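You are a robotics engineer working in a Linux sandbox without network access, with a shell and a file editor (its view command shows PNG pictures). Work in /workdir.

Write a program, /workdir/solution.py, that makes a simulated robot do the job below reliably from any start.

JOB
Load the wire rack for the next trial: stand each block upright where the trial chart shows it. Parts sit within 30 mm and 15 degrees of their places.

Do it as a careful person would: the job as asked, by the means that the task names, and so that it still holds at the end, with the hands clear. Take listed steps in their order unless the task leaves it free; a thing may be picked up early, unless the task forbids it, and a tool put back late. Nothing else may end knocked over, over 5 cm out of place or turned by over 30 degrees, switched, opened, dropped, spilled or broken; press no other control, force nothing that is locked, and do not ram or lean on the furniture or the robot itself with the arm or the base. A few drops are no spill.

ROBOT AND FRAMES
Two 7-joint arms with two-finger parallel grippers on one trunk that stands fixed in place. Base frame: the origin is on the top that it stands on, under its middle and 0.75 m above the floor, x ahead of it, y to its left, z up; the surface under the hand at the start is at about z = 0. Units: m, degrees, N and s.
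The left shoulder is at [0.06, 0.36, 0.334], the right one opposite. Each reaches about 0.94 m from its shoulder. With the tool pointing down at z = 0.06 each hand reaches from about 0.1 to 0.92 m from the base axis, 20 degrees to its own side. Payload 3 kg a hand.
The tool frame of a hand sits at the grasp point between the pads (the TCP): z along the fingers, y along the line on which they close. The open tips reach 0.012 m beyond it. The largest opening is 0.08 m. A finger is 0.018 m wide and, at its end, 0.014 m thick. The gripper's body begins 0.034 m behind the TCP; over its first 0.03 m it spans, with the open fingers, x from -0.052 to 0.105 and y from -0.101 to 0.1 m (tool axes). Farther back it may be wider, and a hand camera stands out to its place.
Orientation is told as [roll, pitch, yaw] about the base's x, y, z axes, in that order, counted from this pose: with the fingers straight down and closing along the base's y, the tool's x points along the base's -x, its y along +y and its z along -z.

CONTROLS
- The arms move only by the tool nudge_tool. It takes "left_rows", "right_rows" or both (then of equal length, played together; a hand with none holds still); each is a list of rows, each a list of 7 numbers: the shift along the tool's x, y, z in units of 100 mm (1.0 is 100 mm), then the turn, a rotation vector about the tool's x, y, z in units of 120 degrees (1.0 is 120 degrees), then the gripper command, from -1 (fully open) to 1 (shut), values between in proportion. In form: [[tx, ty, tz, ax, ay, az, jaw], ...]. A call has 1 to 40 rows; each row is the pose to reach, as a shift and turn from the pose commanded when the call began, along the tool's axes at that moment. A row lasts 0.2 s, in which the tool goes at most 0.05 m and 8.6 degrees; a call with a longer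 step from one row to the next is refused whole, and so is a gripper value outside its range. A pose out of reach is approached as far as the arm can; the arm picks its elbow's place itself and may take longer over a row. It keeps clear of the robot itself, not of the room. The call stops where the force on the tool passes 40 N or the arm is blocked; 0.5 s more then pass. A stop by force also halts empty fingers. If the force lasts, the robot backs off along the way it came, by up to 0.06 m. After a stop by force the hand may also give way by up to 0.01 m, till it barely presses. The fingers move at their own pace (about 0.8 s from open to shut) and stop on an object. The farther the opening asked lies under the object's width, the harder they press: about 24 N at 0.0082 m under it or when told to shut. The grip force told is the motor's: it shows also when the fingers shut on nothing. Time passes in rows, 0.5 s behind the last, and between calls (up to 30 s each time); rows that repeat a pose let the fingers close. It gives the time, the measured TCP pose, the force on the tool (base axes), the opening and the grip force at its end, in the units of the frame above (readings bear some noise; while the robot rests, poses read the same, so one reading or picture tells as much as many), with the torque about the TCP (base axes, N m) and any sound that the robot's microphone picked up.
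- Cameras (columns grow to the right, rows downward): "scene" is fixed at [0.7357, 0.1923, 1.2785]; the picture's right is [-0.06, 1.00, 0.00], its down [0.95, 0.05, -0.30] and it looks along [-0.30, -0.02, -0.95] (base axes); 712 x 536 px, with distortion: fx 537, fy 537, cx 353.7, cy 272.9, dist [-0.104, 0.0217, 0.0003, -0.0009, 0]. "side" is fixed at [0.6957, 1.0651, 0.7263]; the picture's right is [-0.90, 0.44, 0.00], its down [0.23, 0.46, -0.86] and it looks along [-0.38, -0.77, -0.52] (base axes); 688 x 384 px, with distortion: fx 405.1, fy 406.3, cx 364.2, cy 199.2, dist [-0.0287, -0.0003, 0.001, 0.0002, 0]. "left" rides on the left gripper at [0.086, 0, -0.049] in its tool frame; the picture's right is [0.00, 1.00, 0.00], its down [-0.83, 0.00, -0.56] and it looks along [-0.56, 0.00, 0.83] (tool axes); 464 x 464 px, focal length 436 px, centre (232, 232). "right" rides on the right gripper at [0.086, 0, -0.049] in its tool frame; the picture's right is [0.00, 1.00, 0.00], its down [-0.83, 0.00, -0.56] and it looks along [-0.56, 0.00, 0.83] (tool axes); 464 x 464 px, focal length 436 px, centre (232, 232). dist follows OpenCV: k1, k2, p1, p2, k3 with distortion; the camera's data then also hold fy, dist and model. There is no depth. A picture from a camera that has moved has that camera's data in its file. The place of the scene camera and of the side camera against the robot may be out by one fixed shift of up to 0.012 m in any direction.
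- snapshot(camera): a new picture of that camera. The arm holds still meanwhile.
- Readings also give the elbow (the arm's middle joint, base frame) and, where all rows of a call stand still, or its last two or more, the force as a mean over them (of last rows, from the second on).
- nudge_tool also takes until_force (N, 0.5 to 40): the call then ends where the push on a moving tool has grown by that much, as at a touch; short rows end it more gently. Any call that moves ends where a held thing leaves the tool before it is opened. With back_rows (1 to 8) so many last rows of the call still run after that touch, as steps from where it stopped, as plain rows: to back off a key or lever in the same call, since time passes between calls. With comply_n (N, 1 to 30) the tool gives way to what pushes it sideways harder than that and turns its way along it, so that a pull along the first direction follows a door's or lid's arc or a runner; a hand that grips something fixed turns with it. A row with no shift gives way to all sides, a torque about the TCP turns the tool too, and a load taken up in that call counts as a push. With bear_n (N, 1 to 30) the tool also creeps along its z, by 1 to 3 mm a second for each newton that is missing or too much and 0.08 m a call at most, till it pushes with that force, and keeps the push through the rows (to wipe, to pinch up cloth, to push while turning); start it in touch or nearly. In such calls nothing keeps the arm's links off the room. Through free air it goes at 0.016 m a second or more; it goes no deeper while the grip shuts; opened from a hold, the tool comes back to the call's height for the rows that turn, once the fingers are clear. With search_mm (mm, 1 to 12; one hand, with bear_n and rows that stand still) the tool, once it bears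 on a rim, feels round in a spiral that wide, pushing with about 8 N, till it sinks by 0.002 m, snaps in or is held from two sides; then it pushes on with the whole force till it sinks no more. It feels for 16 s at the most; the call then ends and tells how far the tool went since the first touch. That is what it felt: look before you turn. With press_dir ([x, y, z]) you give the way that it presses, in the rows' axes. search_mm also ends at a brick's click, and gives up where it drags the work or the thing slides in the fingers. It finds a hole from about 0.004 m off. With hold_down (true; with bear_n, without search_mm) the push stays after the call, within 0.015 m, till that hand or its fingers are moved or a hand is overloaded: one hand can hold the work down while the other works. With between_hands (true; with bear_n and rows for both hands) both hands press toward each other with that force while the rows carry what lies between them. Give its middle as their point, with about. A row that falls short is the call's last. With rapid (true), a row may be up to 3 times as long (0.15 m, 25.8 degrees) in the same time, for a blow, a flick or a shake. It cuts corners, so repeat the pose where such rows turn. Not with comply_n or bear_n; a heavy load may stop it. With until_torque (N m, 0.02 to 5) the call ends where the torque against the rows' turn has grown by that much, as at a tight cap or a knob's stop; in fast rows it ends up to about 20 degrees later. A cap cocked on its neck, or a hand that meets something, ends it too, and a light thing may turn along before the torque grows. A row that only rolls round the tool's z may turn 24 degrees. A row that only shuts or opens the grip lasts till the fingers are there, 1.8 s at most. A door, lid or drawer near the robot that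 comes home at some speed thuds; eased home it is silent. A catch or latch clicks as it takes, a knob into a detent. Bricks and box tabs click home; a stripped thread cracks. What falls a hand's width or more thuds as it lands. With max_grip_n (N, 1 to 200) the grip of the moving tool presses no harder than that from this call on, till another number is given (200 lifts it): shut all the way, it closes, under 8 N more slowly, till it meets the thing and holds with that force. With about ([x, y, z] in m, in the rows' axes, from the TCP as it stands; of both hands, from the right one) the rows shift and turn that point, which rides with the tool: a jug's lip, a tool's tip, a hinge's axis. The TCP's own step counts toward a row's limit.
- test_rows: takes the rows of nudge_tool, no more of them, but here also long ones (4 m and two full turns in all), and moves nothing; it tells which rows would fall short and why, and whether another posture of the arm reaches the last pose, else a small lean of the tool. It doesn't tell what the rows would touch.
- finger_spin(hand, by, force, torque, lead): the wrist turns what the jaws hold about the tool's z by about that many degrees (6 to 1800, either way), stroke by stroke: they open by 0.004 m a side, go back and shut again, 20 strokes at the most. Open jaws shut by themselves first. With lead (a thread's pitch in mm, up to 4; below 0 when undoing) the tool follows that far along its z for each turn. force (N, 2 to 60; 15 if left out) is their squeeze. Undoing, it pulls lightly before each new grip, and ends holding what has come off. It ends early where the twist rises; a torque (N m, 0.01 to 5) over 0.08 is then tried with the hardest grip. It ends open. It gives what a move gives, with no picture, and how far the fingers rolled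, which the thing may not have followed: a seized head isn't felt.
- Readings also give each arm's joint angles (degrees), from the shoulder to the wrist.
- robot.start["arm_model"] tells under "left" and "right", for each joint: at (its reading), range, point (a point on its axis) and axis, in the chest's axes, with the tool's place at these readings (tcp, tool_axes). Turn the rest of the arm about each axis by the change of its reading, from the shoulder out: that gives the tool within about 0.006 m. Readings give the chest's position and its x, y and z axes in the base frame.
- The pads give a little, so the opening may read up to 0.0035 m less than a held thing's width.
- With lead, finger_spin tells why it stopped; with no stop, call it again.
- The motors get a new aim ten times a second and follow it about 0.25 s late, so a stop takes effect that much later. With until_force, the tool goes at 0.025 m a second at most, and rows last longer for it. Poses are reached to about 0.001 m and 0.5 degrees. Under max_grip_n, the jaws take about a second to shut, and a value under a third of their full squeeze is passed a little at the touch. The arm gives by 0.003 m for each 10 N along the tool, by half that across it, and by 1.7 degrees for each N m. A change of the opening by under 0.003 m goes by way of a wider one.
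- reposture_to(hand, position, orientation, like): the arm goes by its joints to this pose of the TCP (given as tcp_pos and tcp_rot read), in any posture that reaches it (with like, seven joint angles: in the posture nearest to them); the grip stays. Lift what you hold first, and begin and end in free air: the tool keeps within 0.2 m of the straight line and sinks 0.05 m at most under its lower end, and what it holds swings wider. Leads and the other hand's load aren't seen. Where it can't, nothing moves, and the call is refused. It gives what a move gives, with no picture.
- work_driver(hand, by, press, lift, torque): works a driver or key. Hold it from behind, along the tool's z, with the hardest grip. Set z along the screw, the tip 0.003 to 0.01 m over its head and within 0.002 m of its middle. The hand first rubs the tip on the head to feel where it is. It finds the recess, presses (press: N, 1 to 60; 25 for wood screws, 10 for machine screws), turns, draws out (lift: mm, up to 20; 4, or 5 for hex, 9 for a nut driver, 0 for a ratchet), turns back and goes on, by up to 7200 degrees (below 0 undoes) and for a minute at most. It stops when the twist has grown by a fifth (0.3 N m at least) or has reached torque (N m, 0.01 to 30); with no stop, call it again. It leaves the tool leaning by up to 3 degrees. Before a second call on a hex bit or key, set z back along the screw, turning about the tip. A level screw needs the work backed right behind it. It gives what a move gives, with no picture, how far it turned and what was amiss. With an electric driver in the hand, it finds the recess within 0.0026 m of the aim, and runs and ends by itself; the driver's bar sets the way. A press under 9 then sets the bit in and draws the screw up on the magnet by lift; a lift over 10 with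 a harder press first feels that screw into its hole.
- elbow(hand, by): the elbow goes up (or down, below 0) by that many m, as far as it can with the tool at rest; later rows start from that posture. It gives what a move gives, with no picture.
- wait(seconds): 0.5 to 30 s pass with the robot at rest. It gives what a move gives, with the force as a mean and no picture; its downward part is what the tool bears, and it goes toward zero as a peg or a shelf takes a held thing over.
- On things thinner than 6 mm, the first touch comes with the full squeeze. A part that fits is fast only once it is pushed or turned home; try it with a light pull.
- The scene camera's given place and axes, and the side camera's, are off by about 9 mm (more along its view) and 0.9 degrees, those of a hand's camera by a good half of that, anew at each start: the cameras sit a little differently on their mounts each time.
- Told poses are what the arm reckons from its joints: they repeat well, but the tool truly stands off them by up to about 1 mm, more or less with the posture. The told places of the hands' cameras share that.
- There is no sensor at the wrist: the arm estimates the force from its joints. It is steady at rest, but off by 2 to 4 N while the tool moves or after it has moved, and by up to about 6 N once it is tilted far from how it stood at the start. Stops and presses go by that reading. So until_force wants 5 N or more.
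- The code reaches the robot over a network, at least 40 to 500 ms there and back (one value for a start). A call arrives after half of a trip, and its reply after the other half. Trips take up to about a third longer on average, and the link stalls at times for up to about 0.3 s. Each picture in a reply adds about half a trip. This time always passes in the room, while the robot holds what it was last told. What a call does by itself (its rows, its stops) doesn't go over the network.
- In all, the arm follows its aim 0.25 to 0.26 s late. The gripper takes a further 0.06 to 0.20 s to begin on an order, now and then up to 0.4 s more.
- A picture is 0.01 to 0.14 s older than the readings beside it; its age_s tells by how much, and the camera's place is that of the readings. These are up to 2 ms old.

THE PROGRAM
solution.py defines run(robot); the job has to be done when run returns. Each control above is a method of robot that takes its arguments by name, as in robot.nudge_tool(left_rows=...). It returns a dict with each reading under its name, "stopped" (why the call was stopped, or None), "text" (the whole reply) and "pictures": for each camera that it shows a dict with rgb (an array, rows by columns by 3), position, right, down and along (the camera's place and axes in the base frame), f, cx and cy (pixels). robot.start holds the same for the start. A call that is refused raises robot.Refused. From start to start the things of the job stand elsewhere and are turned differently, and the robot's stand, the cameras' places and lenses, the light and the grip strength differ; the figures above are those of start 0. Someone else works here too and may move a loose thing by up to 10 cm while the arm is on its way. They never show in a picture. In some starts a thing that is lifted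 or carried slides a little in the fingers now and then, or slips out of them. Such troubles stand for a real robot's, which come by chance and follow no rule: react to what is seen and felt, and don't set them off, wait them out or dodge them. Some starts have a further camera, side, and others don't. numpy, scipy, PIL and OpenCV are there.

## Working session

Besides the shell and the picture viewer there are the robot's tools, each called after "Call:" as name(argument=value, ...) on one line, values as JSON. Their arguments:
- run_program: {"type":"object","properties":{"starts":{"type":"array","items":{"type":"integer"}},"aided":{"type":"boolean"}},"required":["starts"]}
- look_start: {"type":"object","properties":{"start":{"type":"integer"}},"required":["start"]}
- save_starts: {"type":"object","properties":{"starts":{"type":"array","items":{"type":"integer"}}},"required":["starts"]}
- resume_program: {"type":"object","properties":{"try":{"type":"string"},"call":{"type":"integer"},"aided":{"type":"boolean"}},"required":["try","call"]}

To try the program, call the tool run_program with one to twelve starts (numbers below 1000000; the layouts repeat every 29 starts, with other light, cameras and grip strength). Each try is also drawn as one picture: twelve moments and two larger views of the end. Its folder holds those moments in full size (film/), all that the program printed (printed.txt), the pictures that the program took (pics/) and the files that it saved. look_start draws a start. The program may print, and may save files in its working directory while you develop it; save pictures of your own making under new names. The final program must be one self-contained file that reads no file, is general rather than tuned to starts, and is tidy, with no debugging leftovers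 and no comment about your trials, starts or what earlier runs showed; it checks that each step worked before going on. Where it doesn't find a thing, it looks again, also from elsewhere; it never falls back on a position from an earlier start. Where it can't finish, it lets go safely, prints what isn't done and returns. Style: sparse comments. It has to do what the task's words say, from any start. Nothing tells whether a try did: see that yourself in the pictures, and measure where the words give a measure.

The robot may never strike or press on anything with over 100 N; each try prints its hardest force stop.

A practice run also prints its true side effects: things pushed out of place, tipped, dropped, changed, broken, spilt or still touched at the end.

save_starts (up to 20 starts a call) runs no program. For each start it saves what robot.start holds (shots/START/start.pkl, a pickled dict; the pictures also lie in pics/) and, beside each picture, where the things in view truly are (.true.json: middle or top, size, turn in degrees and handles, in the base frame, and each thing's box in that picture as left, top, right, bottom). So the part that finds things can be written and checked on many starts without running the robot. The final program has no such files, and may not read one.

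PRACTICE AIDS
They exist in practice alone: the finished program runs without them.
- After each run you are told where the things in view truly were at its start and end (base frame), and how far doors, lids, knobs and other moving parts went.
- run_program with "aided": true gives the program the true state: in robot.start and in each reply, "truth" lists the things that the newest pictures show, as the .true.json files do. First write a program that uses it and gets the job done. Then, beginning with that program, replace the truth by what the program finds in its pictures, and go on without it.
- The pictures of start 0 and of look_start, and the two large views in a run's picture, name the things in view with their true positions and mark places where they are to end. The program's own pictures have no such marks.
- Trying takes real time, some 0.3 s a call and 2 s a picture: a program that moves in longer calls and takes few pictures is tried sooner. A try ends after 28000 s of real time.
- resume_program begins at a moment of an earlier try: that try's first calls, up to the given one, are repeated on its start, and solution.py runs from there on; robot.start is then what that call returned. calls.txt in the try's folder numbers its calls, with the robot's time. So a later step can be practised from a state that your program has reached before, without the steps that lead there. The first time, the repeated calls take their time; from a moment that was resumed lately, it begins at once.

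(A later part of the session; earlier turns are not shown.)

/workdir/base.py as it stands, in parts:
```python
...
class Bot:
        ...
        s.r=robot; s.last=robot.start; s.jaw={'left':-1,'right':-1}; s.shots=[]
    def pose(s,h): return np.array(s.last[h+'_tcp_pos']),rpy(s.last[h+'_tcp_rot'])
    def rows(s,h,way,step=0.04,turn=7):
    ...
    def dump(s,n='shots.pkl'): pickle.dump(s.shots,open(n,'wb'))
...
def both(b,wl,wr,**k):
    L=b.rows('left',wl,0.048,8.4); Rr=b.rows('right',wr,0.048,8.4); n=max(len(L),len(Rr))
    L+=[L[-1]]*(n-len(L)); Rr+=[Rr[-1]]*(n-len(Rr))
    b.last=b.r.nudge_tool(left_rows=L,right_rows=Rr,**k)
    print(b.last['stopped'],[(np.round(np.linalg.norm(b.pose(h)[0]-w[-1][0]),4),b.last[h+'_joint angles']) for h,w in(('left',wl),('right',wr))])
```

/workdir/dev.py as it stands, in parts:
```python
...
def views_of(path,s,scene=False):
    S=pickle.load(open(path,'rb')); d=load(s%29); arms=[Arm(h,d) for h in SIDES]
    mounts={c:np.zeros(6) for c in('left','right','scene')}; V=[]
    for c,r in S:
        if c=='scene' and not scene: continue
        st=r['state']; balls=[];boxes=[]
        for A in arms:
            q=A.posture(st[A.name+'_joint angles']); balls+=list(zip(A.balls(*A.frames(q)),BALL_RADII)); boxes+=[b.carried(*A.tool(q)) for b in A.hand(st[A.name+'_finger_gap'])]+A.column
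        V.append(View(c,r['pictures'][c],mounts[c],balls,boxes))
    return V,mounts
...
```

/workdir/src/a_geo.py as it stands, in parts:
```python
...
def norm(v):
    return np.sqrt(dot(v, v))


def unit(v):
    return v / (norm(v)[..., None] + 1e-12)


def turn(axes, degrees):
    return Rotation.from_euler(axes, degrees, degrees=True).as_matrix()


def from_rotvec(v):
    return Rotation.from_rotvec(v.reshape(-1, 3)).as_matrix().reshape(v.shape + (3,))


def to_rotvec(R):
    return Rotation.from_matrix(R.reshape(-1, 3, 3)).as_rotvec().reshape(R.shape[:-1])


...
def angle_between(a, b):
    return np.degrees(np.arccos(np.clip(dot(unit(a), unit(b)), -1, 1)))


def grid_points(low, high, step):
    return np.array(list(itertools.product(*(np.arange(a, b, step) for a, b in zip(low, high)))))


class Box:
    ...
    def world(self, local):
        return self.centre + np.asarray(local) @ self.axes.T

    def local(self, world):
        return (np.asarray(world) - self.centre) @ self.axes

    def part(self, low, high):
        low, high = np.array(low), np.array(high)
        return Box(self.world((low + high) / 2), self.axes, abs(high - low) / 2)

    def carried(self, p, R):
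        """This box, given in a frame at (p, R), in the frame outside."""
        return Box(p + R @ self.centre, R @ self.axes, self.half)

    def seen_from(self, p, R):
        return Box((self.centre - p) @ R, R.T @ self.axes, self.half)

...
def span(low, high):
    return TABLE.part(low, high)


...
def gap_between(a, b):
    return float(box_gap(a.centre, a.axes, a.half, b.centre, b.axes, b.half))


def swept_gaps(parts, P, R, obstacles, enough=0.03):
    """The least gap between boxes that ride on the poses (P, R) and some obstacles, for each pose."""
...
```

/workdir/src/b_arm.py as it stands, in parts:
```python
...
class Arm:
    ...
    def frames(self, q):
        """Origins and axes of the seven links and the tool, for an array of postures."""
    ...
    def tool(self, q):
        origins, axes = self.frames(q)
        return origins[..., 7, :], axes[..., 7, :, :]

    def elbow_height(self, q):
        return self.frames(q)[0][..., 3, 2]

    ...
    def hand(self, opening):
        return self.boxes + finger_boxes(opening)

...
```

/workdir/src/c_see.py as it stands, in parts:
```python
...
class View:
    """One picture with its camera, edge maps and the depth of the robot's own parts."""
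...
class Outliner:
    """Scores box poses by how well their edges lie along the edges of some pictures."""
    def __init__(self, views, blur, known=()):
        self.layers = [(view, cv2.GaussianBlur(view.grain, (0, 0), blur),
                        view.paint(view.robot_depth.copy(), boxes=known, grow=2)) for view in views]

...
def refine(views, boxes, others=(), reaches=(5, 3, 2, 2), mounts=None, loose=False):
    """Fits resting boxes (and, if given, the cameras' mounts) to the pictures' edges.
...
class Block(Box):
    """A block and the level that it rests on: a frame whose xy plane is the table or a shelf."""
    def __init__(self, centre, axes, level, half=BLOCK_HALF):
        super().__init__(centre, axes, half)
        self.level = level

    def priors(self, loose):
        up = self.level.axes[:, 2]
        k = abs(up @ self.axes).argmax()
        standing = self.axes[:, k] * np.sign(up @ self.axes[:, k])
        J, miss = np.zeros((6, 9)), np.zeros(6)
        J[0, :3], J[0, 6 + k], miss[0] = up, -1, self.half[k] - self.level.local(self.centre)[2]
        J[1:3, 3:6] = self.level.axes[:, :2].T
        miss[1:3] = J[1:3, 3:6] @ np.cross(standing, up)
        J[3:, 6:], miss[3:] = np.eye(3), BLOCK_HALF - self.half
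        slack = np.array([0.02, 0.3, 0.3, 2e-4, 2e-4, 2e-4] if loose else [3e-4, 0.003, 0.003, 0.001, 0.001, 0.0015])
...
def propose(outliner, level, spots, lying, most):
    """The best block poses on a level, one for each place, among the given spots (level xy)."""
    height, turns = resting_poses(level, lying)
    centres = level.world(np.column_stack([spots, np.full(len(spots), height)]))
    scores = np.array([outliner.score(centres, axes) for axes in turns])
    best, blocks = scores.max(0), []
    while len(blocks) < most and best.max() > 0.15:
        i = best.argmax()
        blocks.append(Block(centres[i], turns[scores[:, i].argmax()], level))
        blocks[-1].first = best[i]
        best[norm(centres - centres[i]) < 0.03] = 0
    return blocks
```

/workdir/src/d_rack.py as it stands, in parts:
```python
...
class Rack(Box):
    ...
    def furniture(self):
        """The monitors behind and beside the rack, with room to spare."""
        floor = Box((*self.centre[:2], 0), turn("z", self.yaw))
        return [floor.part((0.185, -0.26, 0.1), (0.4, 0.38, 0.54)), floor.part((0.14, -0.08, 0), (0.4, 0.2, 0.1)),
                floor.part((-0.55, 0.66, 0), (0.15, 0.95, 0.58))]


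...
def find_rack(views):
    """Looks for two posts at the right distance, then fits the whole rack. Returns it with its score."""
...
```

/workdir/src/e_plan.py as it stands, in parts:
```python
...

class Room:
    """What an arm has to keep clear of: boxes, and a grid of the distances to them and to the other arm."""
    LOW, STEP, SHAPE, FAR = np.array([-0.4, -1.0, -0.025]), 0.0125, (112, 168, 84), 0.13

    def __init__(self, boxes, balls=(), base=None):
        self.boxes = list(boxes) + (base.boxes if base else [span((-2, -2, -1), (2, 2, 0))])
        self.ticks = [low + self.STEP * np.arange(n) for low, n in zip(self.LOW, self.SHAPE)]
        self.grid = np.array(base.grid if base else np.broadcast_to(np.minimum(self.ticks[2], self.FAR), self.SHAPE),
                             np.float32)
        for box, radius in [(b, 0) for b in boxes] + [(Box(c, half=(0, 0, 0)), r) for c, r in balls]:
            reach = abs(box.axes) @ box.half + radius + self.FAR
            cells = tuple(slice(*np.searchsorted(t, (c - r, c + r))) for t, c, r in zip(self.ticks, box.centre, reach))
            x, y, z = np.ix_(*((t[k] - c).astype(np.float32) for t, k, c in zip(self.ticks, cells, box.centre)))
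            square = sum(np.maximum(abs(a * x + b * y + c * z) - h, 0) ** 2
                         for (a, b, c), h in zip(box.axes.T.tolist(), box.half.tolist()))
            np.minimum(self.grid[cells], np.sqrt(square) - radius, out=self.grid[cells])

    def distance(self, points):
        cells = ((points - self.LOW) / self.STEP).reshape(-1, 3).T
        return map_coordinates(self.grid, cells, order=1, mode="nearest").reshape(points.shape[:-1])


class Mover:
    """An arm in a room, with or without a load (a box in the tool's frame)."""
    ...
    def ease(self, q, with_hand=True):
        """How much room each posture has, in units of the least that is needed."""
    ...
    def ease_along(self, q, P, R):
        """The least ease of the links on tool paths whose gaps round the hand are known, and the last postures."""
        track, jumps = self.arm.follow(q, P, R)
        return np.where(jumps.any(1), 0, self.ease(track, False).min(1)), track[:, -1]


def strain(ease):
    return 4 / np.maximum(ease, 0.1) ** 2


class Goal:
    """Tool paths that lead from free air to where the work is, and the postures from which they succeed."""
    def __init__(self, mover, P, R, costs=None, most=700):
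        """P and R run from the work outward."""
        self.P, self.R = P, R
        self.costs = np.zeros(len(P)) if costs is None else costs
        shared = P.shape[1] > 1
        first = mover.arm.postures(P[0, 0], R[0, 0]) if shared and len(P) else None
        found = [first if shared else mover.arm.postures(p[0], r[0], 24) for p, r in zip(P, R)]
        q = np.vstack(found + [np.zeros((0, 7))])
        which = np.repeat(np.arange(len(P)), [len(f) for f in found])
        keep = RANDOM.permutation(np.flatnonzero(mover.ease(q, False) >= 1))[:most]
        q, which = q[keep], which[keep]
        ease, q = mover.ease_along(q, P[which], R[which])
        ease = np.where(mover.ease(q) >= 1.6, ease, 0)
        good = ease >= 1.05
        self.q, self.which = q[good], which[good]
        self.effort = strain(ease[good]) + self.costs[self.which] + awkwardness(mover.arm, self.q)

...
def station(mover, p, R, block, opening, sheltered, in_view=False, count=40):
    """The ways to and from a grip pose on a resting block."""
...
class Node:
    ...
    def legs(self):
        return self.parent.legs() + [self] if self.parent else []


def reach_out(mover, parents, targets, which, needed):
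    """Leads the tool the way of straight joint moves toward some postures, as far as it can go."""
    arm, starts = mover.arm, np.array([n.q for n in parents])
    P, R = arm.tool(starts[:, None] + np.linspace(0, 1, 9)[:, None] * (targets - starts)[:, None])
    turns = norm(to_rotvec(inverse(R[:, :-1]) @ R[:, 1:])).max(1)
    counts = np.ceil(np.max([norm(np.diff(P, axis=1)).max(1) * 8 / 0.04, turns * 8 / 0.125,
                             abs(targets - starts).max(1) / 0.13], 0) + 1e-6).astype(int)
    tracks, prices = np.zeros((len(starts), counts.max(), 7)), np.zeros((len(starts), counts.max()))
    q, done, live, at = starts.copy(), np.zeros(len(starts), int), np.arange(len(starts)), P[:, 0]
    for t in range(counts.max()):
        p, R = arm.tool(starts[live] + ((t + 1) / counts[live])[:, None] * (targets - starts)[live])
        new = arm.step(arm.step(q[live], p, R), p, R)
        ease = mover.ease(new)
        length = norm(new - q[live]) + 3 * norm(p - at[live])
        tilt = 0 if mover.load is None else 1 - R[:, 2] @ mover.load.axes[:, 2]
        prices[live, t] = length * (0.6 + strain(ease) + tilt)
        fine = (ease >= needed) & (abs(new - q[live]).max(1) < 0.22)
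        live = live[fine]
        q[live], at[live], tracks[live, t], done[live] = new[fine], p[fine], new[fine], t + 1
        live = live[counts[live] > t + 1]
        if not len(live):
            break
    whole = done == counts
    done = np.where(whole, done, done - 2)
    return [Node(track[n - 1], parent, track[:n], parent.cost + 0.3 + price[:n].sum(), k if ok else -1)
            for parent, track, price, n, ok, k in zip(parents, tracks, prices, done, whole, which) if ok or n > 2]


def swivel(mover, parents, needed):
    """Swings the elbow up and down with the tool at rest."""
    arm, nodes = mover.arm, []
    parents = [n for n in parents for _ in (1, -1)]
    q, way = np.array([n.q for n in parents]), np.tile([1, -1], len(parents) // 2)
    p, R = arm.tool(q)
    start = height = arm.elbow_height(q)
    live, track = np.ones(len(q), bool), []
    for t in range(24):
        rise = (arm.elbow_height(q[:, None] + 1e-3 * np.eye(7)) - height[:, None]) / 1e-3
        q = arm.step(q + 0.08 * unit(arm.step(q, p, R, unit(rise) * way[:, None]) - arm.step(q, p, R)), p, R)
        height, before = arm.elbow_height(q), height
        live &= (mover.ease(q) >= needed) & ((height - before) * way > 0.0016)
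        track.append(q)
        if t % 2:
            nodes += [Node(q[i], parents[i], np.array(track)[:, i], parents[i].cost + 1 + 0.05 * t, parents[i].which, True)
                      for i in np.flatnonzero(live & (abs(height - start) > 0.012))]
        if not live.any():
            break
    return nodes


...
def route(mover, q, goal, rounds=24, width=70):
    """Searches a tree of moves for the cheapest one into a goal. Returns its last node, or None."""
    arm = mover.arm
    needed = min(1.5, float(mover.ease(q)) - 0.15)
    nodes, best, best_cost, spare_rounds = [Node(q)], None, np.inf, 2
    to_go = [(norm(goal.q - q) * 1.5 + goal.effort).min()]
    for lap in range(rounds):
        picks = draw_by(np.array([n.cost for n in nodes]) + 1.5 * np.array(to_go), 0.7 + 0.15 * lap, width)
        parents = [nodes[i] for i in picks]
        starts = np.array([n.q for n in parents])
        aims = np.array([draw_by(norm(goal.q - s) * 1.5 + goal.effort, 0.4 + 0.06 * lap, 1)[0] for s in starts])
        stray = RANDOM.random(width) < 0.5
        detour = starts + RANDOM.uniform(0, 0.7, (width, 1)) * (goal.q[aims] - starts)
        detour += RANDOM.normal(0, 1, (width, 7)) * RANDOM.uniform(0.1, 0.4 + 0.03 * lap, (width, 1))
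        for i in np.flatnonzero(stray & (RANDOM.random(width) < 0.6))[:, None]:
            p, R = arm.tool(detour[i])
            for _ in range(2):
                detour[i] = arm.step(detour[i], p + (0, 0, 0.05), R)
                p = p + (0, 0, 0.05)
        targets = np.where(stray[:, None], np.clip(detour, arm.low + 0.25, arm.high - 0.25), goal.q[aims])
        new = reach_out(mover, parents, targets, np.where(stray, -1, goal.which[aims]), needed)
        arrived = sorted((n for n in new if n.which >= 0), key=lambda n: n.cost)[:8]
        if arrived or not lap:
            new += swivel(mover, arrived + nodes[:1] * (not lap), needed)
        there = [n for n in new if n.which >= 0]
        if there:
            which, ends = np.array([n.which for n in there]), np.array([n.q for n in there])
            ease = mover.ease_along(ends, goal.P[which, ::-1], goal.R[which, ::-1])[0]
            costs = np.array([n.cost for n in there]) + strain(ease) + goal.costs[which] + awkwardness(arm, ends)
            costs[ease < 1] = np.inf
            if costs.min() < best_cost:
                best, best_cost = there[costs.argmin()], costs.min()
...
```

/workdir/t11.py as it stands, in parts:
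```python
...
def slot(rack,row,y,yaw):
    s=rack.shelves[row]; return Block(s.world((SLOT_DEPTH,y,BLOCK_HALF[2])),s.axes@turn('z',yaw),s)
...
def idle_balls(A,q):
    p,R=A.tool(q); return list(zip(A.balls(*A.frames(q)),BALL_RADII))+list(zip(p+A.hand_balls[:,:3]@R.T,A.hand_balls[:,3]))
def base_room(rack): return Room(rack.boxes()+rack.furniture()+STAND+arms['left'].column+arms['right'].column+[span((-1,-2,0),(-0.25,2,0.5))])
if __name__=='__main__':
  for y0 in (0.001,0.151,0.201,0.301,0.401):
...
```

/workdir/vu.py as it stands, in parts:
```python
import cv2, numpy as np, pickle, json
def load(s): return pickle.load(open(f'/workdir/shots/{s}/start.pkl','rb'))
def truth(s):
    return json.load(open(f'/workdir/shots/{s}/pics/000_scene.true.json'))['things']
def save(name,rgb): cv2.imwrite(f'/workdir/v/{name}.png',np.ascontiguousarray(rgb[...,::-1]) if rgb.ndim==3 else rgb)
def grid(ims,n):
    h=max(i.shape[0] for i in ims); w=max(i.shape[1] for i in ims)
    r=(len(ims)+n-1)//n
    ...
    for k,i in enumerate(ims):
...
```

```bash
cd /workdir && python - <<'EOF'
from vu import *
import glob
for s in range(29):
    T={}
    for f in glob.glob(f'shots/{s}/pics/*.true.json'):
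        for t in json.load(open(f))['things']: T[t['name']]=t
    r=T.get('wire basket rack'); print(s,r and (r['centre'],r['yaw']),end='; ')
print(sorted(T))
EOF
```

```text
0 ([0.523, 0.201, 0.24], 1.0); 1 ([0.523, 0.101, 0.24], 1.0); 2 ([0.523, 0.051, 0.24], 1.0); 3 None; 4 ([0.523, 0.201, 0.24], 1.0); 5 ([0.523, 0.301, 0.24], 1.0); 6 ([0.523, 0.001, 0.24], 1.0); 7 ([0.523, 0.001, 0.24], 1.0); 8 ([0.523, 0.101, 0.24], 1.0); 9 ([0.523, 0.001, 0.24], 1.0); 10 ([0.523, 0.201, 0.24], 1.0); 11 ([0.523, 0.401, 0.24], 1.0); 12 ([0.523, 0.101, 0.24], 1.0); 13 ([0.523, 0.051, 0.24], 1.0); 14 ([0.523, 0.401, 0.24], 1.0); 15 ([0.523, 0.201, 0.24], 1.0); 16 ([0.523, 0.001, 0.24], 1.0); 17 None; 18 ([0.523, 0.201, 0.24], 1.0); 19 ([0.523, 0.001, 0.24], 1.0); 20 ([0.523, 0.001, 0.24], 1.0); 21 ([0.523, 0.151, 0.24], 1.0); 22 ([0.523, 0.101, 0.24], 1.0); 23 ([0.523, 0.001, 0.24], 1.0); 24 ([0.523, 0.201, 0.24], 1.0); 25 ([0.523, 0.101, 0.24], 1.0); 26 None; 27 ([0.523, 0.051, 0.24], 1.0); 28 None; ['block', 'depth camera head', 'trial chart']
```

```bash
cd /workdir && df -h /workdir | tail -1 && python - <<'EOF'
s=open('/workdir/src/c_see.py').read()
s=s.replace('''        self.layers = [(view, cv2.GaussianBlur(view.grain, (0, 0), blur),''','''        self.layers = [(view, cv2.GaussianBlur(view.grain, (0, 0), blur(view) if callable(blur) else blur),''')
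s=s.replace('''        self.level = level

''','''        self.level = level

    def turned(self, axis="z", degrees=0):
        """The same box with its sides named anew."""
        R = turn(axis, degrees)
        return Block(self.centre, self.axes @ R, self.level, self.half @ abs(R))

    def upright(self):
        return self.axes[:, 2] @ self.level.axes[:, 2] > 0.9

''')
s=s.replace("        blocks[-1].first = best[i]\n","")
open('/workdir/src/c_see.py','w').write(s)
s=open('/workdir/src/e_plan.py').read()
s=s.replace('''        self.P, self.R = P, R
''','''        self.mover, self.P, self.R = mover, P, R
''')
s=s.replace("def reach_out(mover, parents, targets, which, needed):","def reach_out(mover, parents, targets, which):")
s=s.replace('''    q, done, live, at = starts.copy()''','''    at_first = mover.ease(starts)
    q, done, live, at = starts.copy()''')
s=s.replace("fine = (ease >= needed) &","fine = (ease >= np.minimum(FREE_EASE, at_first[live] + 0.1 * (t - 1))) &")
s=s.replace("def swivel(mover, parents, needed):","def swivel(mover, parents):")
s=s.replace("live &= (mover.ease(q) >= needed)","live &= (mover.ease(q) >= FREE_EASE)")
s=s.replace("    needed = min(1.5, float(mover.ease(q)) - 0.15)\n","")
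s=s.replace("goal.which[aims]), needed)","goal.which[aims]))").replace("(not lap), needed)","(not lap))")
s=s.replace("mover.ease(q) >= 1.6","mover.ease(q) >= FREE_EASE + 0.1")
s=s.replace("class Room:","FREE_EASE = 1.5\n\n\nclass Room:")
s=s.replace("(0.6 + strain(ease) + tilt)","(0.6 + strain(ease) + tilt + 8 * np.maximum(0.24 - p[:, 2], 0))")
open('/workdir/src/e_plan.py','w').write(s)
EOF
cat > src/f_body.py <<'EOF'
# ---------------------------------------------------------------- driving the robot

class Halted(Exception):
    """A move ended before its last row."""


class Body:
    def __init__(self, robot):
        self.robot, self.state = robot, robot.start
        self.arms = {name: Arm(name, robot.start) for name in SIDES}
        self.mounts = {name: np.zeros(6) for name in SIDES}
        self.jaw = dict.fromkeys(SIDES, -1.0)

    def other(self, arm):
        return self.arms[SIDES[arm.name == "left"]]

    def posture(self, arm):
        return arm.posture(self.state[arm.name + "_joint angles"])

    def pose(self, arm):
        return np.array(self.state[arm.name + "_tcp_pos"]), turn("xyz", self.state[arm.name + "_tcp_rot"]) @ TOOL_DOWN

    def gap(self, arm):
        return self.state[arm.name + "_finger_gap"]

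    def balls(self, arm, hand=True):
        p, R = self.pose(arm)
        balls = list(zip(arm.balls(*arm.frames(self.posture(arm))), BALL_RADII))
        return balls + list(zip(p + arm.hand_balls[:, :3] @ R.T, arm.hand_balls[:, 3])) * hand

    def move(self, arm, P, R, pace=0.045, **options):
        """Takes the tool through some poses, by at most `pace` metres a row."""
        poses = [self.pose(arm)]
        for p1, R1 in zip(P, R):
            p0, R0 = poses[-1]
            twist = to_rotvec(R0.T @ R1)
            count = int(max(norm(p1 - p0) / pace, norm(twist) / min(0.14, 5 * pace))) + 1
            poses += [(p0 + t * (p1 - p0), R0 @ from_rotvec(t * twist)) for t in np.arange(1, count + 1) / count]
        for first in range(1, len(poses), 38):
            p0, R0 = self.pose(arm)
            rows = [[*((p - p0) @ R0 * 10).tolist(), *(np.degrees(to_rotvec(R0.T @ r)) / 120).tolist(), self.jaw[arm.name]]
                    for p, r in poses[first:first + 38]]
            self.state = self.robot.nudge_tool(**{arm.name + "_rows": rows}, **options)
            if self.state["stopped"]:
                raise Halted(self.state["stopped"])

    def grip(self, arm, opening):
        jaw = float(1 - 2 * np.clip(opening / OPEN, 0, 1))
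        if jaw != self.jaw[arm.name]:
            self.jaw[arm.name] = jaw
            self.state = self.robot.nudge_tool(**{arm.name + "_rows": [[0, 0, 0, 0, 0, 0, jaw]] * 2})

    def swivel(self, arm, q):
        by = float(arm.elbow_height(q) - arm.elbow_height(self.posture(arm)))
        self.state = self.robot.elbow(hand=arm.name, by=by + 0.004 * np.sign(by))

    def view(self, arm):
        picture = self.robot.snapshot(camera=arm.name)["pictures"][arm.name]
        balls, boxes = [], []
        for a in self.arms.values():
            balls += self.balls(a, hand=False)
            boxes += [b.carried(*self.pose(a)) for b in a.hand(self.gap(a))] + a.column
        return View(arm.name, picture, self.mounts[arm.name], balls, boxes)

    def travel(self, mover, goal, node=None):
        """Brings the tool to the outer end of one of a goal's paths. Returns that path, or None."""
        arm = mover.arm
        for _ in range(5):
            if not node or abs(node.legs()[0].parent.q - self.posture(arm)).max() > 0.06:
                node = route(mover, self.posture(arm), goal)
            if not node:
                continue
            for leg in node.legs():
                if leg.swivel:
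                    self.swivel(arm, leg.q)
                else:
                    self.move(arm, *arm.tool(leg.track))
                if leg is not node and abs(leg.q - self.posture(arm)).max() > 0.06:
                    break
            else:
                P, R = goal.P[node.which], goal.R[node.which]
                there = norm(P[-1] - self.pose(arm)[0]) < 0.01
                if there and mover.ease_along(self.posture(arm)[None], P[None, ::-1], R[None, ::-1])[0] > 0.8:
                    return P, R
            node = None
        return None


EOF
cat > src/g_job.py <<'EOF'
# ---------------------------------------------------------------- the job

GRIP_OPENING, RELEASE_OPENING = 0.074, 0.064
# camera place, heading and angle from straight down, for the left arm; the right arm mirrors them
SURVEY = [((0.30, 0.56, 0.70), 0, 0), ((0.28, 0.55, 0.68), -90, 30), ((0.30, 0.35, 0.70), 0, 0),
          ((0.24, 0.42, 0.70), -20, 28), ((0.24, 0.2, 0.70), 0, 28), ((0.30, 0.13, 0.70), 0, 0),
          ((0.28, 0.22, 0.68), 80, 30)]
UNSEEN = [span((0.43, -0.35, 0), (1, 0.9, 0.52)), span((-0.1, -1, 0), (1, 1, 0.12)),
          span((0.35, -1, 0), (1, 0.1, 0.28)), span((-0.1, 0.66, 0), (0.7, 1.1, 0.57))]
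BEHIND = span((-1, -2, 0), (-0.25, 2, 0.5))


def camera_pose(eye, heading, angle):
    R = turn("yz", (34.1 - angle, heading)) @ TOOL_DOWN
    return np.array(eye) - R @ CAMERA_AT, R


def grip_pose(block, lean):
    """The tool's pose on a block, leaning by some degrees from the block's top toward its -x side."""
    x = np.interp(abs(lean), (0, 25, 55, 60, 90), (0, 0.006, 0.011, 0.012, 0.004)) * -np.sign(lean)
    down = np.interp(abs(lean), (0, 25, 60, 90), (0.022, 0.018, 0.018, 0.035))
    return block.world((x, 0, block.half[2] - down)), block.axes @ turn("y", -lean) @ TOOL_DOWN


def holding(place, load):
    """The tool's pose at which a load stands in a place."""
    R = place.axes @ load.axes.T
    return place.centre - R @ load.centre, R


def bend(P, R, p, r):
    """A path whose inner end is moved to the pose (p, r)."""
    share = np.interp(np.arange(len(P)), (0, 8, len(P) - 1), (1, 1, 0))[:, None]
    return P + share * (p - P[0]), from_rotvec(share * to_rotvec(r @ R[0].T)) @ R


class Transfer:
    def __init__(self, block, held, lean, pick, place, drop, cost, slot):
        self.block, self.held, self.lean, self.pick = block, held, lean, pick
        self.place, self.drop, self.cost, self.slot = place, drop, cost, slot
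        self.arm = pick.mover.arm


class Job:
    def __init__(self, robot):
        self.body = Body(robot)
        self.arms = list(self.body.arms.values())
        self.blocks, self.rack = [], None
        self.furnish(UNSEEN)
        self.busy = set(self.arms)

    def furnish(self, boxes):
        self.fixed = Room(boxes + STAND + [BEHIND] + [b for arm in self.arms for b in arm.column])

    def room(self, arm=None, without=None):
        balls = self.body.balls(self.body.other(arm)) if arm else ()
        return Room([b for b in self.blocks if b is not without], balls, self.fixed)

    def sheltered(self, block):
        return block.level in self.rack.shelves[1:]

    def go_to(self, arm, poses):
        """Takes an empty hand to one of some poses in free air."""
        mover = Mover(arm, self.room(arm))
        P, R = (np.array(v)[:, None] for v in zip(*poses))
        goal = Goal(mover, P, R)
        self.busy.add(arm)
        return bool(goal) and self.body.travel(mover, goal) is not None

    def park(self, arm):
        if arm in self.busy:
            self.go_to(arm, [((x, arm.side * 0.52, 0.66), turn("z", arm.side * a) @ TOOL_DOWN)
                             for x in (0.26, 0.32) for a in (-30, 0, 30)])
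            self.busy.discard(arm)

    def rise(self, arm):
        """Lifts a hand from wherever it starts to above all that may stand on the table."""
        p, R = self.body.pose(arm)
        inward = unit((arm.shoulder - p) * (1, 1, 0))
        mover = Mover(arm, Room([]))
        for slant in (0, 0.3, 0.6, 1):
            P = p + np.linspace(0, max(0.63 - p[2], 0), 12)[:, None] * (UP + slant * inward)
            if mover.ease_along(self.body.posture(arm)[None], P[None], np.tile(R, (1, 12, 1, 1)))[0] > 1.5:
                return self.body.move(arm, P[-1:], [R])

    # -------- looking

    def survey(self):
        views = []
        for arm in self.arms:
            self.rise(arm)
        self.park(self.arms[1])
        for arm in self.arms:
            for (x, y, z), heading, angle in SURVEY[::-1]:
                if self.go_to(arm, [camera_pose((x, arm.side * y, z), arm.side * heading, angle)]):
                    views.append(self.body.view(arm))
            self.busy.discard(arm)
        likely = propose(Outliner(views, 2.5), TABLE, grid_points((0, -0.7), (0.65, 0.9), 0.007), False, 16)
        refine(views, likely[:7], reaches=(8, 7, 6, 5, 4, 3, 2, 2), mounts=self.body.mounts)
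        self.accept(views, likely)
        refine(views, self.blocks, reaches=(3, 2, 2), mounts=self.body.mounts)
        self.rack, _ = find_rack(views)
        self.discover(views)
        self.identify(views)
        y = self.rack.centre[1]
        self.furnish(self.rack.boxes() + self.rack.furniture() + [span((0.39, y - 0.8, 0), (0.9, y - 0.3, 0.26))])

    def accept(self, views, likely):
        rated = []
        for block in likely:
            found, shown = refine(views, [block], self.blocks, (6, 4, 3, 2, 2))
            rated.append(found[0] * shown[0] / (shown[0] + 0.1))
        for i in np.argsort(rated)[::-1]:
            if rated[i] > 0.62 and len(self.blocks) < 12 and all(gap_between(likely[i], b) > -0.004 for b in self.blocks):
                self.blocks.append(likely[i])

    def discover(self, views):
        outliner = Outliner(views, lambda view: 1.7 / max(view.origin[2], 0.25), self.blocks)
        likely = []
        for lying in (False, True):
            likely += propose(outliner, TABLE, grid_points((0, -0.7), (0.7, 0.9), 0.007), lying, 5)
            for shelf in self.rack.shelves:
                likely += propose(outliner, shelf, grid_points((-0.06, -0.21), (0.045, 0.21), 0.005), lying, 3)
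        self.accept(views, likely)

    def recheck(self, view, target=None):
        """Holds the known blocks against a new picture: refits those that show well, forgets those that are gone."""
        for block in list(self.blocks):
            trial = block.turned()
            found, shown = refine([view], [trial], [b for b in self.blocks if b is not block], (7, 4, 2.5, 2))
            if shown[0] > 0.6 and found[0] > 0.5 and block is target:
                block.centre, block.axes, block.half = trial.centre, trial.axes, trial.half

    # -------- choosing what to move

    def slot_places(self, slot, half):
        """Poses in which a block is in a slot, each with a price. The outer ones leave the hand room at the posts."""
        shelf, across = self.rack.shelves[slot // 4], (1.5 - slot % 4) / 1.5
        if slot < 4:
            ways = [(SLOT_DEPTH, 0.15, yaw, 0) for yaw in (0, 90, -90)]
        elif abs(across) == 1:
            ways = [(SLOT_DEPTH, 0.141, 5, 0), (SLOT_DEPTH, 0.137, 0, 0.5), (-0.011, 0.137, 0, 2)]
        else:
            ways = [(SLOT_DEPTH, 0.141, 0, 0), (-0.01, 0.141, 0, 1.5), (-0.01, 0.141, 5, 2), (-0.01, 0.141, -5, 2)]
        return [(Block(shelf.world((x, y * across, half[2])), shelf.axes @ turn("z", yaw * np.sign(across)), shelf, half),
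                 price) for x, y, yaw, price in ways]

    def best_drop(self, mover, places, count=40):
        """The cheapest of some places for a load: its cost, the place and the ways to it."""
        best = np.inf, None, None
        for place, price in places:
            if price + 1.5 < best[0] and swept_gaps([place], np.zeros(3), np.eye(3), mover.room.boxes[:-1] and self.near(mover, place)) > 0.003:
                drop = station(mover, *holding(place, mover.load), place, RELEASE_OPENING, self.sheltered(place), count=count)
                if drop and price + drop.effort.min() < best[0]:
                    best = price + drop.effort.min(), place, drop
        return best

    def near(self, mover, place):
        return [b for b in mover.room.boxes if isinstance(b, Block)] + STAND

    def picks(self, mover, block, lean):
        for face in range(4):
            held = block.turned("z", 90 * face)
            pick = station(mover, *grip_pose(held, lean), held, GRIP_OPENING, self.sheltered(block), True)
            if pick:
                yield held, pick

    def mover_for(self, arm, room, block, lean):
        return Mover(arm, room, block.seen_from(*grip_pose(block, lean)))

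    def leans(self, block, slot):
        return (57, 61, 53) if slot >= 4 or self.sheltered(block) or not block.upright() else (0, 25)

    def direct(self, block):
        """Transfers of a block straight to its slot, and the arms and leans that can set it there."""
        room, transfers, able = self.room(without=block), [], []
        for arm in self.arms:
            for lean in self.leans(block, block.slot):
                mover = self.mover_for(arm, room, block, lean)
                cost, place, drop = self.best_drop(mover, self.slot_places(block.slot, block.half))
                if drop:
                    able.append((cost, arm, lean, drop))
                    transfers += [self.transfer(block, held, lean, pick, place, drop, cost, block.slot)
                                  for held, pick in self.picks(mover, block, lean)]
                    if any(t.arm is arm and t.cost < 9 for t in transfers):
                        break
        return transfers, sorted(able, key=lambda a: a[0])

    def transfer(self, block, held, lean, pick, place, drop, cost, slot):
        pick.effort = pick.effort + (1.2 * norm(pick.q[:, None] - drop.q) + drop.effort - drop.effort.min()).min(1)
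        return Transfer(block, held, lean, pick, place, drop, cost + pick.effort.min() + (pick.mover.arm not in self.busy), slot)

    def lanes(self, but):
        """The table in front of the bottom slots that are still to fill."""
        return [self.rack.shelves[2].part((-0.25, y - 0.11, 0), (-0.06, y + 0.11, 0.1))
                for b in self.blocks if b is not but and b.slot >= 8 and not self.in_place(b)
                for y in [0.094 * (9.5 - b.slot)]]

    def free_spots(self, block, count):
        """Random upright places on the table with room round them, each with a price."""
        y, others, lanes = self.rack.centre[1], [b for b in self.blocks if b is not block], self.lanes(block)
        spots = []
        for x, y in RANDOM.uniform((0.14, y - 0.6), (0.44, min(y + 0.5, 0.75)), (count, 2)):
            spot = Block((x, y, block.half[2]), turn("z", RANDOM.uniform(-100, 100)), TABLE, block.half)
            if min(b.distance(spot.centre) for b in others + self.fixed.boxes[:-1]) > 0.08:
                spots.append((spot, 1.5 * sum(gap_between(spot, lane) < 0 for lane in lanes) + 2 * norm(spot.centre - block.centre)))
        return sorted(spots, key=lambda s: s[1])

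    def staging(self, block, able):
        """Transfers of a block to a spot on the table, if possible one from which it can go on to its slot."""
        room = self.room(without=block)
        ways = []
        for lean in (0, 25, -25, 57, -50) if block.upright() else (57, 45, -55, -70):
            for arm in self.arms:
                mover = self.mover_for(arm, room, block, lean)
                ways += [(mover, lean, held, pick) for held, pick in self.picks(mover, block, lean)]
            if len({w[0].arm for w in ways}) == 2 or len(ways) > 2:
                break
        spots = []
        for spot, price in self.free_spots(block, 150) if ways else ():
            for cost, arm, lean, drop in able[:3]:
                pick = station(self.mover_for(arm, room, spot, lean), *grip_pose(spot, lean), spot, GRIP_OPENING, False, True, 12)
                if pick:
                    spots.append((spot, price + cost + (pick.effort + 1.2 * norm(pick.q[:, None] - drop.q).min(1)).min()))
                    break
            if not able:
                spots.append((spot, price))
            if len(spots) >= 10:
                break
        transfers = []
        for spot, price in sorted(spots, key=lambda s: s[1]):
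            for mover in {w[0] for w in ways}:
                cost, place, drop = self.best_drop(mover, [(spot.turned("z", a), price) for a in (0, 90, -90, 180)], 12)
                if drop:
                    transfers += [self.transfer(block, held, lean, pick, place, drop, cost, None)
                                  for m, lean, held, pick in ways if m is mover]
            if transfers:
                break
        return transfers

    def in_place(self, block):
        shelf = self.rack.shelves[block.slot // 4]
        x, y, _ = shelf.local(block.centre) - (0, 0.1 * (1.5 - block.slot % 4), 0)
        yaw = angle_between(block.axes[:, 0], shelf.axes[:, 0]) % 90
        return block.level is shelf and block.upright() and np.hypot(x, y) < 0.022 and min(yaw, 90 - yaw) < 11

    def options(self):
        """Possible next transfers, the best first."""
        waiting = sorted((b for b in self.blocks if not self.in_place(b)),
                         key=lambda b: (b.level is TABLE, b.slot // 4, b.slot % 4 in (1, 2), b.slot))
        able = {}
        for block in waiting:
            transfers, able[block] = self.direct(block)
            yield from sorted(transfers, key=lambda t: t.cost)[:2]
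        in_lane = {b: any(gap_between(b, lane) < 0 for lane in self.lanes(b)) for b in waiting}
        for block in sorted(waiting, key=lambda b: (b.moves, not able[b], not in_lane[b])):
            yield from sorted(self.staging(block, able[block]), key=lambda t: t.cost)[:2]

    # -------- moving a block

    def step(self):
        for transfer in self.options():
            arm = transfer.arm
            self.park(self.body.other(arm))
            empty = Mover(arm, self.room(arm))
            loaded = Mover(arm, self.room(arm, transfer.block), transfer.pick.mover.load)
            fetch = route(empty, self.body.posture(arm), transfer.pick)
            carry = fetch and route(loaded, fetch.q, transfer.drop)
            if carry:
                self.carry_out(transfer, empty, fetch, carry)
                return True
        return False

    def carry_out(self, transfer, empty, fetch, carry):
        body, arm, block = self.body, transfer.arm, transfer.block
        self.busy.add(arm)
        body.grip(arm, GRIP_OPENING)
        path = body.travel(empty, transfer.pick, fetch)
        if not path:
            return
        self.tag = "before"
        self.recheck(body.view(arm), block)
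        held = max((block.turned("z", a) for a in range(0, 360, 90)), key=lambda b: b.axes[:, 0] @ transfer.held.axes[:, 0])
        P, R = bend(*path, *grip_pose(held, transfer.lean))
        body.move(arm, P[:9:-1], R[:9:-1], 0.03)
        body.move(arm, P[9::-1], R[9::-1], 0.02, until_force=10)
        self.tag = "round"
        body.view(arm)
        body.grip(arm, 0)
        width = body.gap(arm)
        self.tag = "shut"
        body.view(arm)
        load = held.seen_from(P[0], R[0])
        self.blocks.remove(block)
        body.move(arm, P[1:], R[1:], 0.02)
        self.tag = "lifted"
        body.view(arm)
        path = body.travel(Mover(arm, self.room(arm), load), transfer.drop, carry)
        self.tag = "carried"
        body.view(arm)
        place = transfer.place
        P, R = bend(*path, *holding(Block(place.level.world((*place.level.local(place.centre)[:2], load.half[2])), place.axes, place.level), load))
        up = place.level.axes[:, 2]
        body.move(arm, P[:5:-1], R[:5:-1], 0.02)
        body.move(arm, [*P[5:0:-1], P[0] + 0.005 * up], R[5::-1], 0.02, until_force=10)
        try:
            body.move(arm, [P[0] - 0.003 * up], R[:1], 0.0012, until_force=6)
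        except Halted:
            pass
        self.note = ((body.pose(arm)[0] - P[0]) @ up, body.state[arm.name + "_force"], width)
        body.grip(arm, width + 0.012)
        self.tag = "released"
        body.view(arm)
        body.move(arm, P[1:], R[1:], 0.02)
        block.centre, block.axes, block.level = place.centre, place.axes, place.level
        block.moves += 1
        self.blocks.append(block)
        self.tag = "after"
        self.recheck(body.view(arm), block)

    def work(self):
        self.survey()
        for _ in range(30):
            if all(self.in_place(b) for b in self.blocks) or not self.step():
                break
        for arm in self.arms:
            self.park(arm)


def run(robot):
    Job(robot).work()
EOF
cat > rec.py <<'EOF'
# development harness: records views and calls
from dev import *
import traceback
class Rec:
    def __init__(s,robot): s.r=robot; s.start=robot.start; s.Refused=robot.Refused; s.views=[]; s.job=None; s.log=open('log.txt','w',buffering=1); s.state=robot.start; s.n=0
    def __getattr__(s,name):
        def f(**k):
            r=getattr(s.r,name)(**k); s.n+=1
            if name=='snapshot':
                c=k['camera']; pic=dict(r['pictures'][c]); pic['png']=cv2.imencode('.png',pic.pop('rgb'))[1].tobytes(); J=s.job
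                caller=[fr.name for fr in traceback.extract_stack()[-5:-2]]
                rec=dict(n=s.n,camera=c,pic=pic,state={a:b for a,b in s.state.items() if a not in('pictures','arm_model','truth')},mounts={a:b.copy() for a,b in J.body.mounts.items()},truth=r.get('truth'),tag=getattr(J,'tag',caller[-1]),
                    blocks=[(b.centre,b.axes,b.half,getattr(b,'slot',None)) for b in J.blocks],rack=J.rack and (*J.rack.centre[:2],J.rack.yaw))
                with open('views.pkl','ab') as o: pickle.dump(rec,o)
            else:
                s.state=r
                if r['stopped']: print(s.n,name,'stopped:',r['stopped'],{a:b for a,b in k.items() if 'rows' not in a},file=s.log)
            return r
        return f
def records(path):
    out=[]
    with open(path+'/views.pkl','rb') as f:
        while True:
            try: out.append(pickle.load(f))
            except EOFError: return out
def rgb_of(r): return cv2.imdecode(np.frombuffer(r['pic']['png'],np.uint8),1)
_d=load(0)
class Fake:
    start=_d
def view_of(r,mounts=None):
    b=Body(Fake); b.state=r['state']; b.mounts=mounts or r['mounts']
    class R_:
        def snapshot(s,camera): return {'pictures':{camera:{**r['pic'],'rgb':rgb_of(r)}}}
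    b.robot=R_(); v=b.view(b.arms[r['camera']]); v.body=b; v.arm=b.arms[r['camera']]; return v
EOF
cat > solution.py <<'EOF'
import sys,os,time
sys.path.insert(0,'/workdir')
from rec import *
class Dev(Job):
    def identify(s,views):
        T=[t for t in s.body.robot.start['truth'] if t['name']=='block']
        for b in s.blocks:
            b.slot=int(np.argmin([norm(b.centre-t['centre']) for t in T])); b.moves=0
            print(b.slot,((b.centre-T[b.slot]['centre'])*1000).round(1),file=s.body.robot.log)
        print(len(T),len(s.blocks),s.rack.centre,s.rack.yaw)
    def carry_out(s,t,*a):
        t0=s.body.state['time_s']; n0=s.body.robot.n
        print('try',t.block.slot,t.arm.name,t.lean,'slot' if t.slot is not None else t.place.centre.round(2),round(t.cost,1),[[len(l.track)*(-1 if l.swivel else 1) for l in n.legs()] for n in a[1:]],'call',n0,'t',t0,file=s.body.robot.log)
        super().carry_out(t,*a); print('  ',s.note,file=s.body.robot.log)
def run(robot):
    r=Rec(robot); j=Dev(r); r.job=j; j.work()
EOF
cat > sim.py <<'EOF'
# kinematic stand-in for the robot, to check the planner alone
from rec import *
class Sim:
    class Refused(Exception): pass
    def __init__(s,start):
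        s.start=load(start); s.arms={h:Arm(h,s.start) for h in SIDES}; s.q={h:s.arms[h].posture(s.start[h+'_joint angles']) for h in SIDES}; s.gap={h:0.08 for h in SIDES}; s.t=0
        s.start={**s.start,**s.reply()}
    def reply(s):
        r={'stopped':None,'time_s':s.t}
        for h,A in s.arms.items():
            p,R=A.tool(s.q[h]); r[h+'_tcp_pos']=p; r[h+'_tcp_rot']=Rotation.from_matrix(R@TOOL_DOWN).as_euler('xyz',degrees=True)
            r[h+'_joint angles']=(np.degrees(s.q[h])-[0,0,0,0,0,180,0])*A.signs; r[h+'_finger_gap']=s.gap[h]; r[h+'_force']=[0,0,0]
        return r
    def nudge_tool(s,**k):
        h='left' if 'left_rows' in k else 'right'; rows=np.array(k[h+'_rows']); A=s.arms[h]; p,R=A.tool(s.q[h]); q=s.q[h][None]
        assert len(rows)<=40 and norm(np.diff(np.vstack([np.zeros(3),rows[:,:3]]),axis=0)).max()<=0.5
        for r in rows:
            p1,R1=p+R@r[:3]/10,R@from_rotvec(np.radians(r[3:6]*120)); p0,R0=A.tool(q[0]); w=to_rotvec(R1@R0.T)
            for t in (0.5,1,1): q=A.step(q,p0+(p1-p0)*t,from_rotvec(w*t)@R0)
        s.q[h]=q[0]; s.gap[h]=max(0.04*(1-rows[-1,6]),0.052); s.t+=1+0.2*len(rows); return s.reply()
    def elbow(s,hand,by):
        A=s.arms[hand]; q=s.q[hand][None]; p,R=A.tool(q); z=A.elbow_height(q)+by
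        for _ in range(200):
            h=A.elbow_height(q)
            if (z-h)*np.sign(by)<0.005: break
            rise=(A.elbow_height(q[:,None]+1e-3*np.eye(7))-h[:,None])/1e-3
            q=A.step(q+0.02*unit(A.step(q,p,R,unit(rise)*np.sign(by))-A.step(q,p,R)),p,R)
        s.q[hand]=q[0]; s.t+=2; return s.reply()
Y0=[.201,.101,.051,.001,.201,.301,.001,.001,.101,.001,.201,.401,.101,.051,.401,.201,.001,None,.201,.001,.001,.151,.101,.001,.201,.101,None,.051,None]
def all_truth(s):
    best=[]
    for f in glob.glob(f'/workdir/shots/{s}/pics/*.true.json'):
        T=[t for t in json.load(open(f))['things'] if t['name']=='block']
        if len(T)>len(best): best=T
    return best
class Dry(Job):
    def survey(s):
        T=all_truth(s.n); y=Y0[s.n] or round(T[7]['centre'][1]-0.149,3)
        for a in s.arms: s.rise(a)
        for a in s.arms[::-1]: s.park(a)
        s.rack=Rack(0.523,y,0.7)
        for i,t in enumerate(T):
            lv=TABLE if t['centre'][2]<0.1 else s.rack.shelves[1]; x,yy,_=lv.local(t['centre'])
            b=Block(lv.world((x,yy,BLOCK_HALF[2])),lv.axes@turn('z',t['yaw']),lv); b.slot=i; b.moves=0; s.blocks.append(b)
        s.furnish(s.rack.boxes()+s.rack.furniture()+[span((0.39,y-0.8,0),(0.9,y-0.3,0.26))]); s.out=[]
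        s.body.view=lambda arm:None
    def recheck(s,*a): pass
    def carry_out(s,t,*a):
        s.out.append(f"{t.block.slot}{t.arm.name[0]}{t.lean}{'' if t.slot is not None else '*'}"); super().carry_out(t,*a)
if __name__=='__main__':
    for n in map(int,sys.argv[1:]):
        t=time.time(); r=Sim(n); j=Dry(r); j.n=n
        try: j.work()
        except Exception as e: print('EXC',traceback.format_exc()[-300:])
        print(n,round(j.rack.centre[1],2),sum(j.in_place(b) for b in j.blocks),len(j.blocks),f'cpu {time.time()-t:.0f} t {r.t:.0f}',' '.join(j.out),flush=True)
EOF
export OMP_NUM_THREADS=1; (timeout 550 python sim.py 0 5 > o1.txt 2>&1 &  timeout 550 python sim.py 11 9 > o2.txt 2>&1; wait); cat o1.txt o2.txt
```

```text
/dev/vda        252G  1.7G   80G   3% /
0 0.2 10 12 cpu 82 t 760 0l0 3l25 2l0 5l57 6l57 1r0* 1l0 8r57 11l57 9l0* 9r61 10l57* 10r57 4l0* 4l0* 4l0* 4l0*
EXC el.world((*place.level.local(place.centre)[:2], load.half[2])), place.axes, place.level), load))
           ~~~~^^^^^^^^^^^^^^^^^^^^^^^^^^^^^^^^^^^^^^^^^^^^^^^^^^^^^^^^^^^^^^^^^^^^^^^^^^^^^^^^^^^^^^^^^^^^^^^^^^^^^^^^^^^^^^^^^^^^^^^^^^^^^^^^
TypeError: Value after * must be an iterable, not NoneType

5 0.3 9 11 cpu 123 t 768 3l0 1l0 2l0 6l57 11r57 8l53 5l-25* 5l57 9l0* 10l0* 9r57 4l25* 10r0* 10r53 4l0* 4l0* 4l0* 4l0* 4l0*
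11 0.4 10 12 cpu 106 t 1056 0l0 1l25 2l0 5l57 6l57 8l57 9l57 10r57 3l57* 3l0 11l57* 11r57 4l0* 4l0* 4l0* 4l0* 4l0* 4l0* 4l0* 4l0* 4l0* 4l0* 4l0* 4l0* 4l0* 4l0* 4l0* 4l0* 4l0* 4l0*
9 0.0 9 12 cpu 55 t 483 0l0 3l25 1l0 6l61 11r61 5r57 10r57 9l57 8l0* 8l57
```

```bash
cd /workdir && cat > t12.py <<'EOF'
from t11 import *
import t11,dev
np.set_printoptions(precision=0)
ro=dev.reach_out; stats=[]
def spy(m,parents,targets,which):
    out=ro(m,parents,targets,which); stats.append(((which>=0).sum(),sum(n.which>=0 for n in out),len(out))); return out
dev.reach_out=spy
for y0,y,yaw,depth,lean in ((0.301,0.137,0,-0.011,53),(0.301,0.137,0,-0.003,55),(0.401,0.047,0,-0.003,55),(0.401,0.047,0,-0.01,53)):
    rack=Rack(0.523,y0,0.7); base=base_room(rack); A=arms['left']; O=arms['right']
    room=Room([],idle_balls(O,park(O)),base); t11.SLOT_DEPTH=depth
    b=slot(rack,2,y,yaw)
    for rep in range(4):
        p,R=grip(b,lean); M=Mover(A,room,b.seen_from(p,R))
        g=station(M,p,R,b,0.064,True,count=40)
        if g:
            res=[]
            for k in range(3):
                stats.clear(); n=route(M,park(A),g); res.append((n and round(float(n.cost),1),len(stats),int(np.sum(stats,0)[1])))
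            print(y0,lean,len(g.q),len(set(g.which)),res)
        else: print('none')
EOF
export OMP_NUM_THREADS=1; time python t12.py
```

```text
0.301 53 41 5 [(None, 24, 8), (None, 24, 17), (None, 24, 4)]
0.301 53 21 4 [(7.8, 4, 5), (7.5, 6, 12), (7.6, 4, 4)]
0.301 53 26 3 [(None, 24, 0), (None, 24, 1), (None, 24, 1)]
0.301 53 32 3 [(None, 24, 1), (None, 24, 0), (None, 24, 3)]
0.301 55 18 3 [(None, 24, 37), (None, 24, 31), (None, 24, 30)]
0.301 55 52 11 [(None, 24, 7), (None, 24, 4), (None, 24, 11)]
0.301 55 26 5 [(None, 24, 14), (None, 24, 8), (None, 24, 19)]
0.301 55 14 3 [(None, 24, 23), (None, 24, 17), (None, 24, 32)]
0.401 55 40 8 [(None, 24, 10), (None, 24, 14), (None, 24, 16)]
0.401 55 36 6 [(None, 24, 6), (None, 24, 2), (None, 24, 7)]
0.401 55 26 4 [(None, 24, 55), (11.9, 11, 8), (None, 24, 45)]
0.401 55 24 4 [(9.1, 5, 2), (10.3, 10, 3), (10.4, 8, 1)]
0.401 53 24 5 [(None, 24, 31), (14.3, 20, 26), (10.5, 24, 28)]
0.401 53 36 6 [(13.7, 21, 14), (None, 24, 20), (None, 24, 23)]
0.401 53 46 7 [(8.0, 9, 12), (6.6, 5, 2), (6.6, 6, 2)]
0.401 53 57 10 [(10.0, 17, 1), (None, 24, 6), (12.2, 19, 8)]
real	0m36.672s
user	0m35.946s
sys	0m0.660s
```

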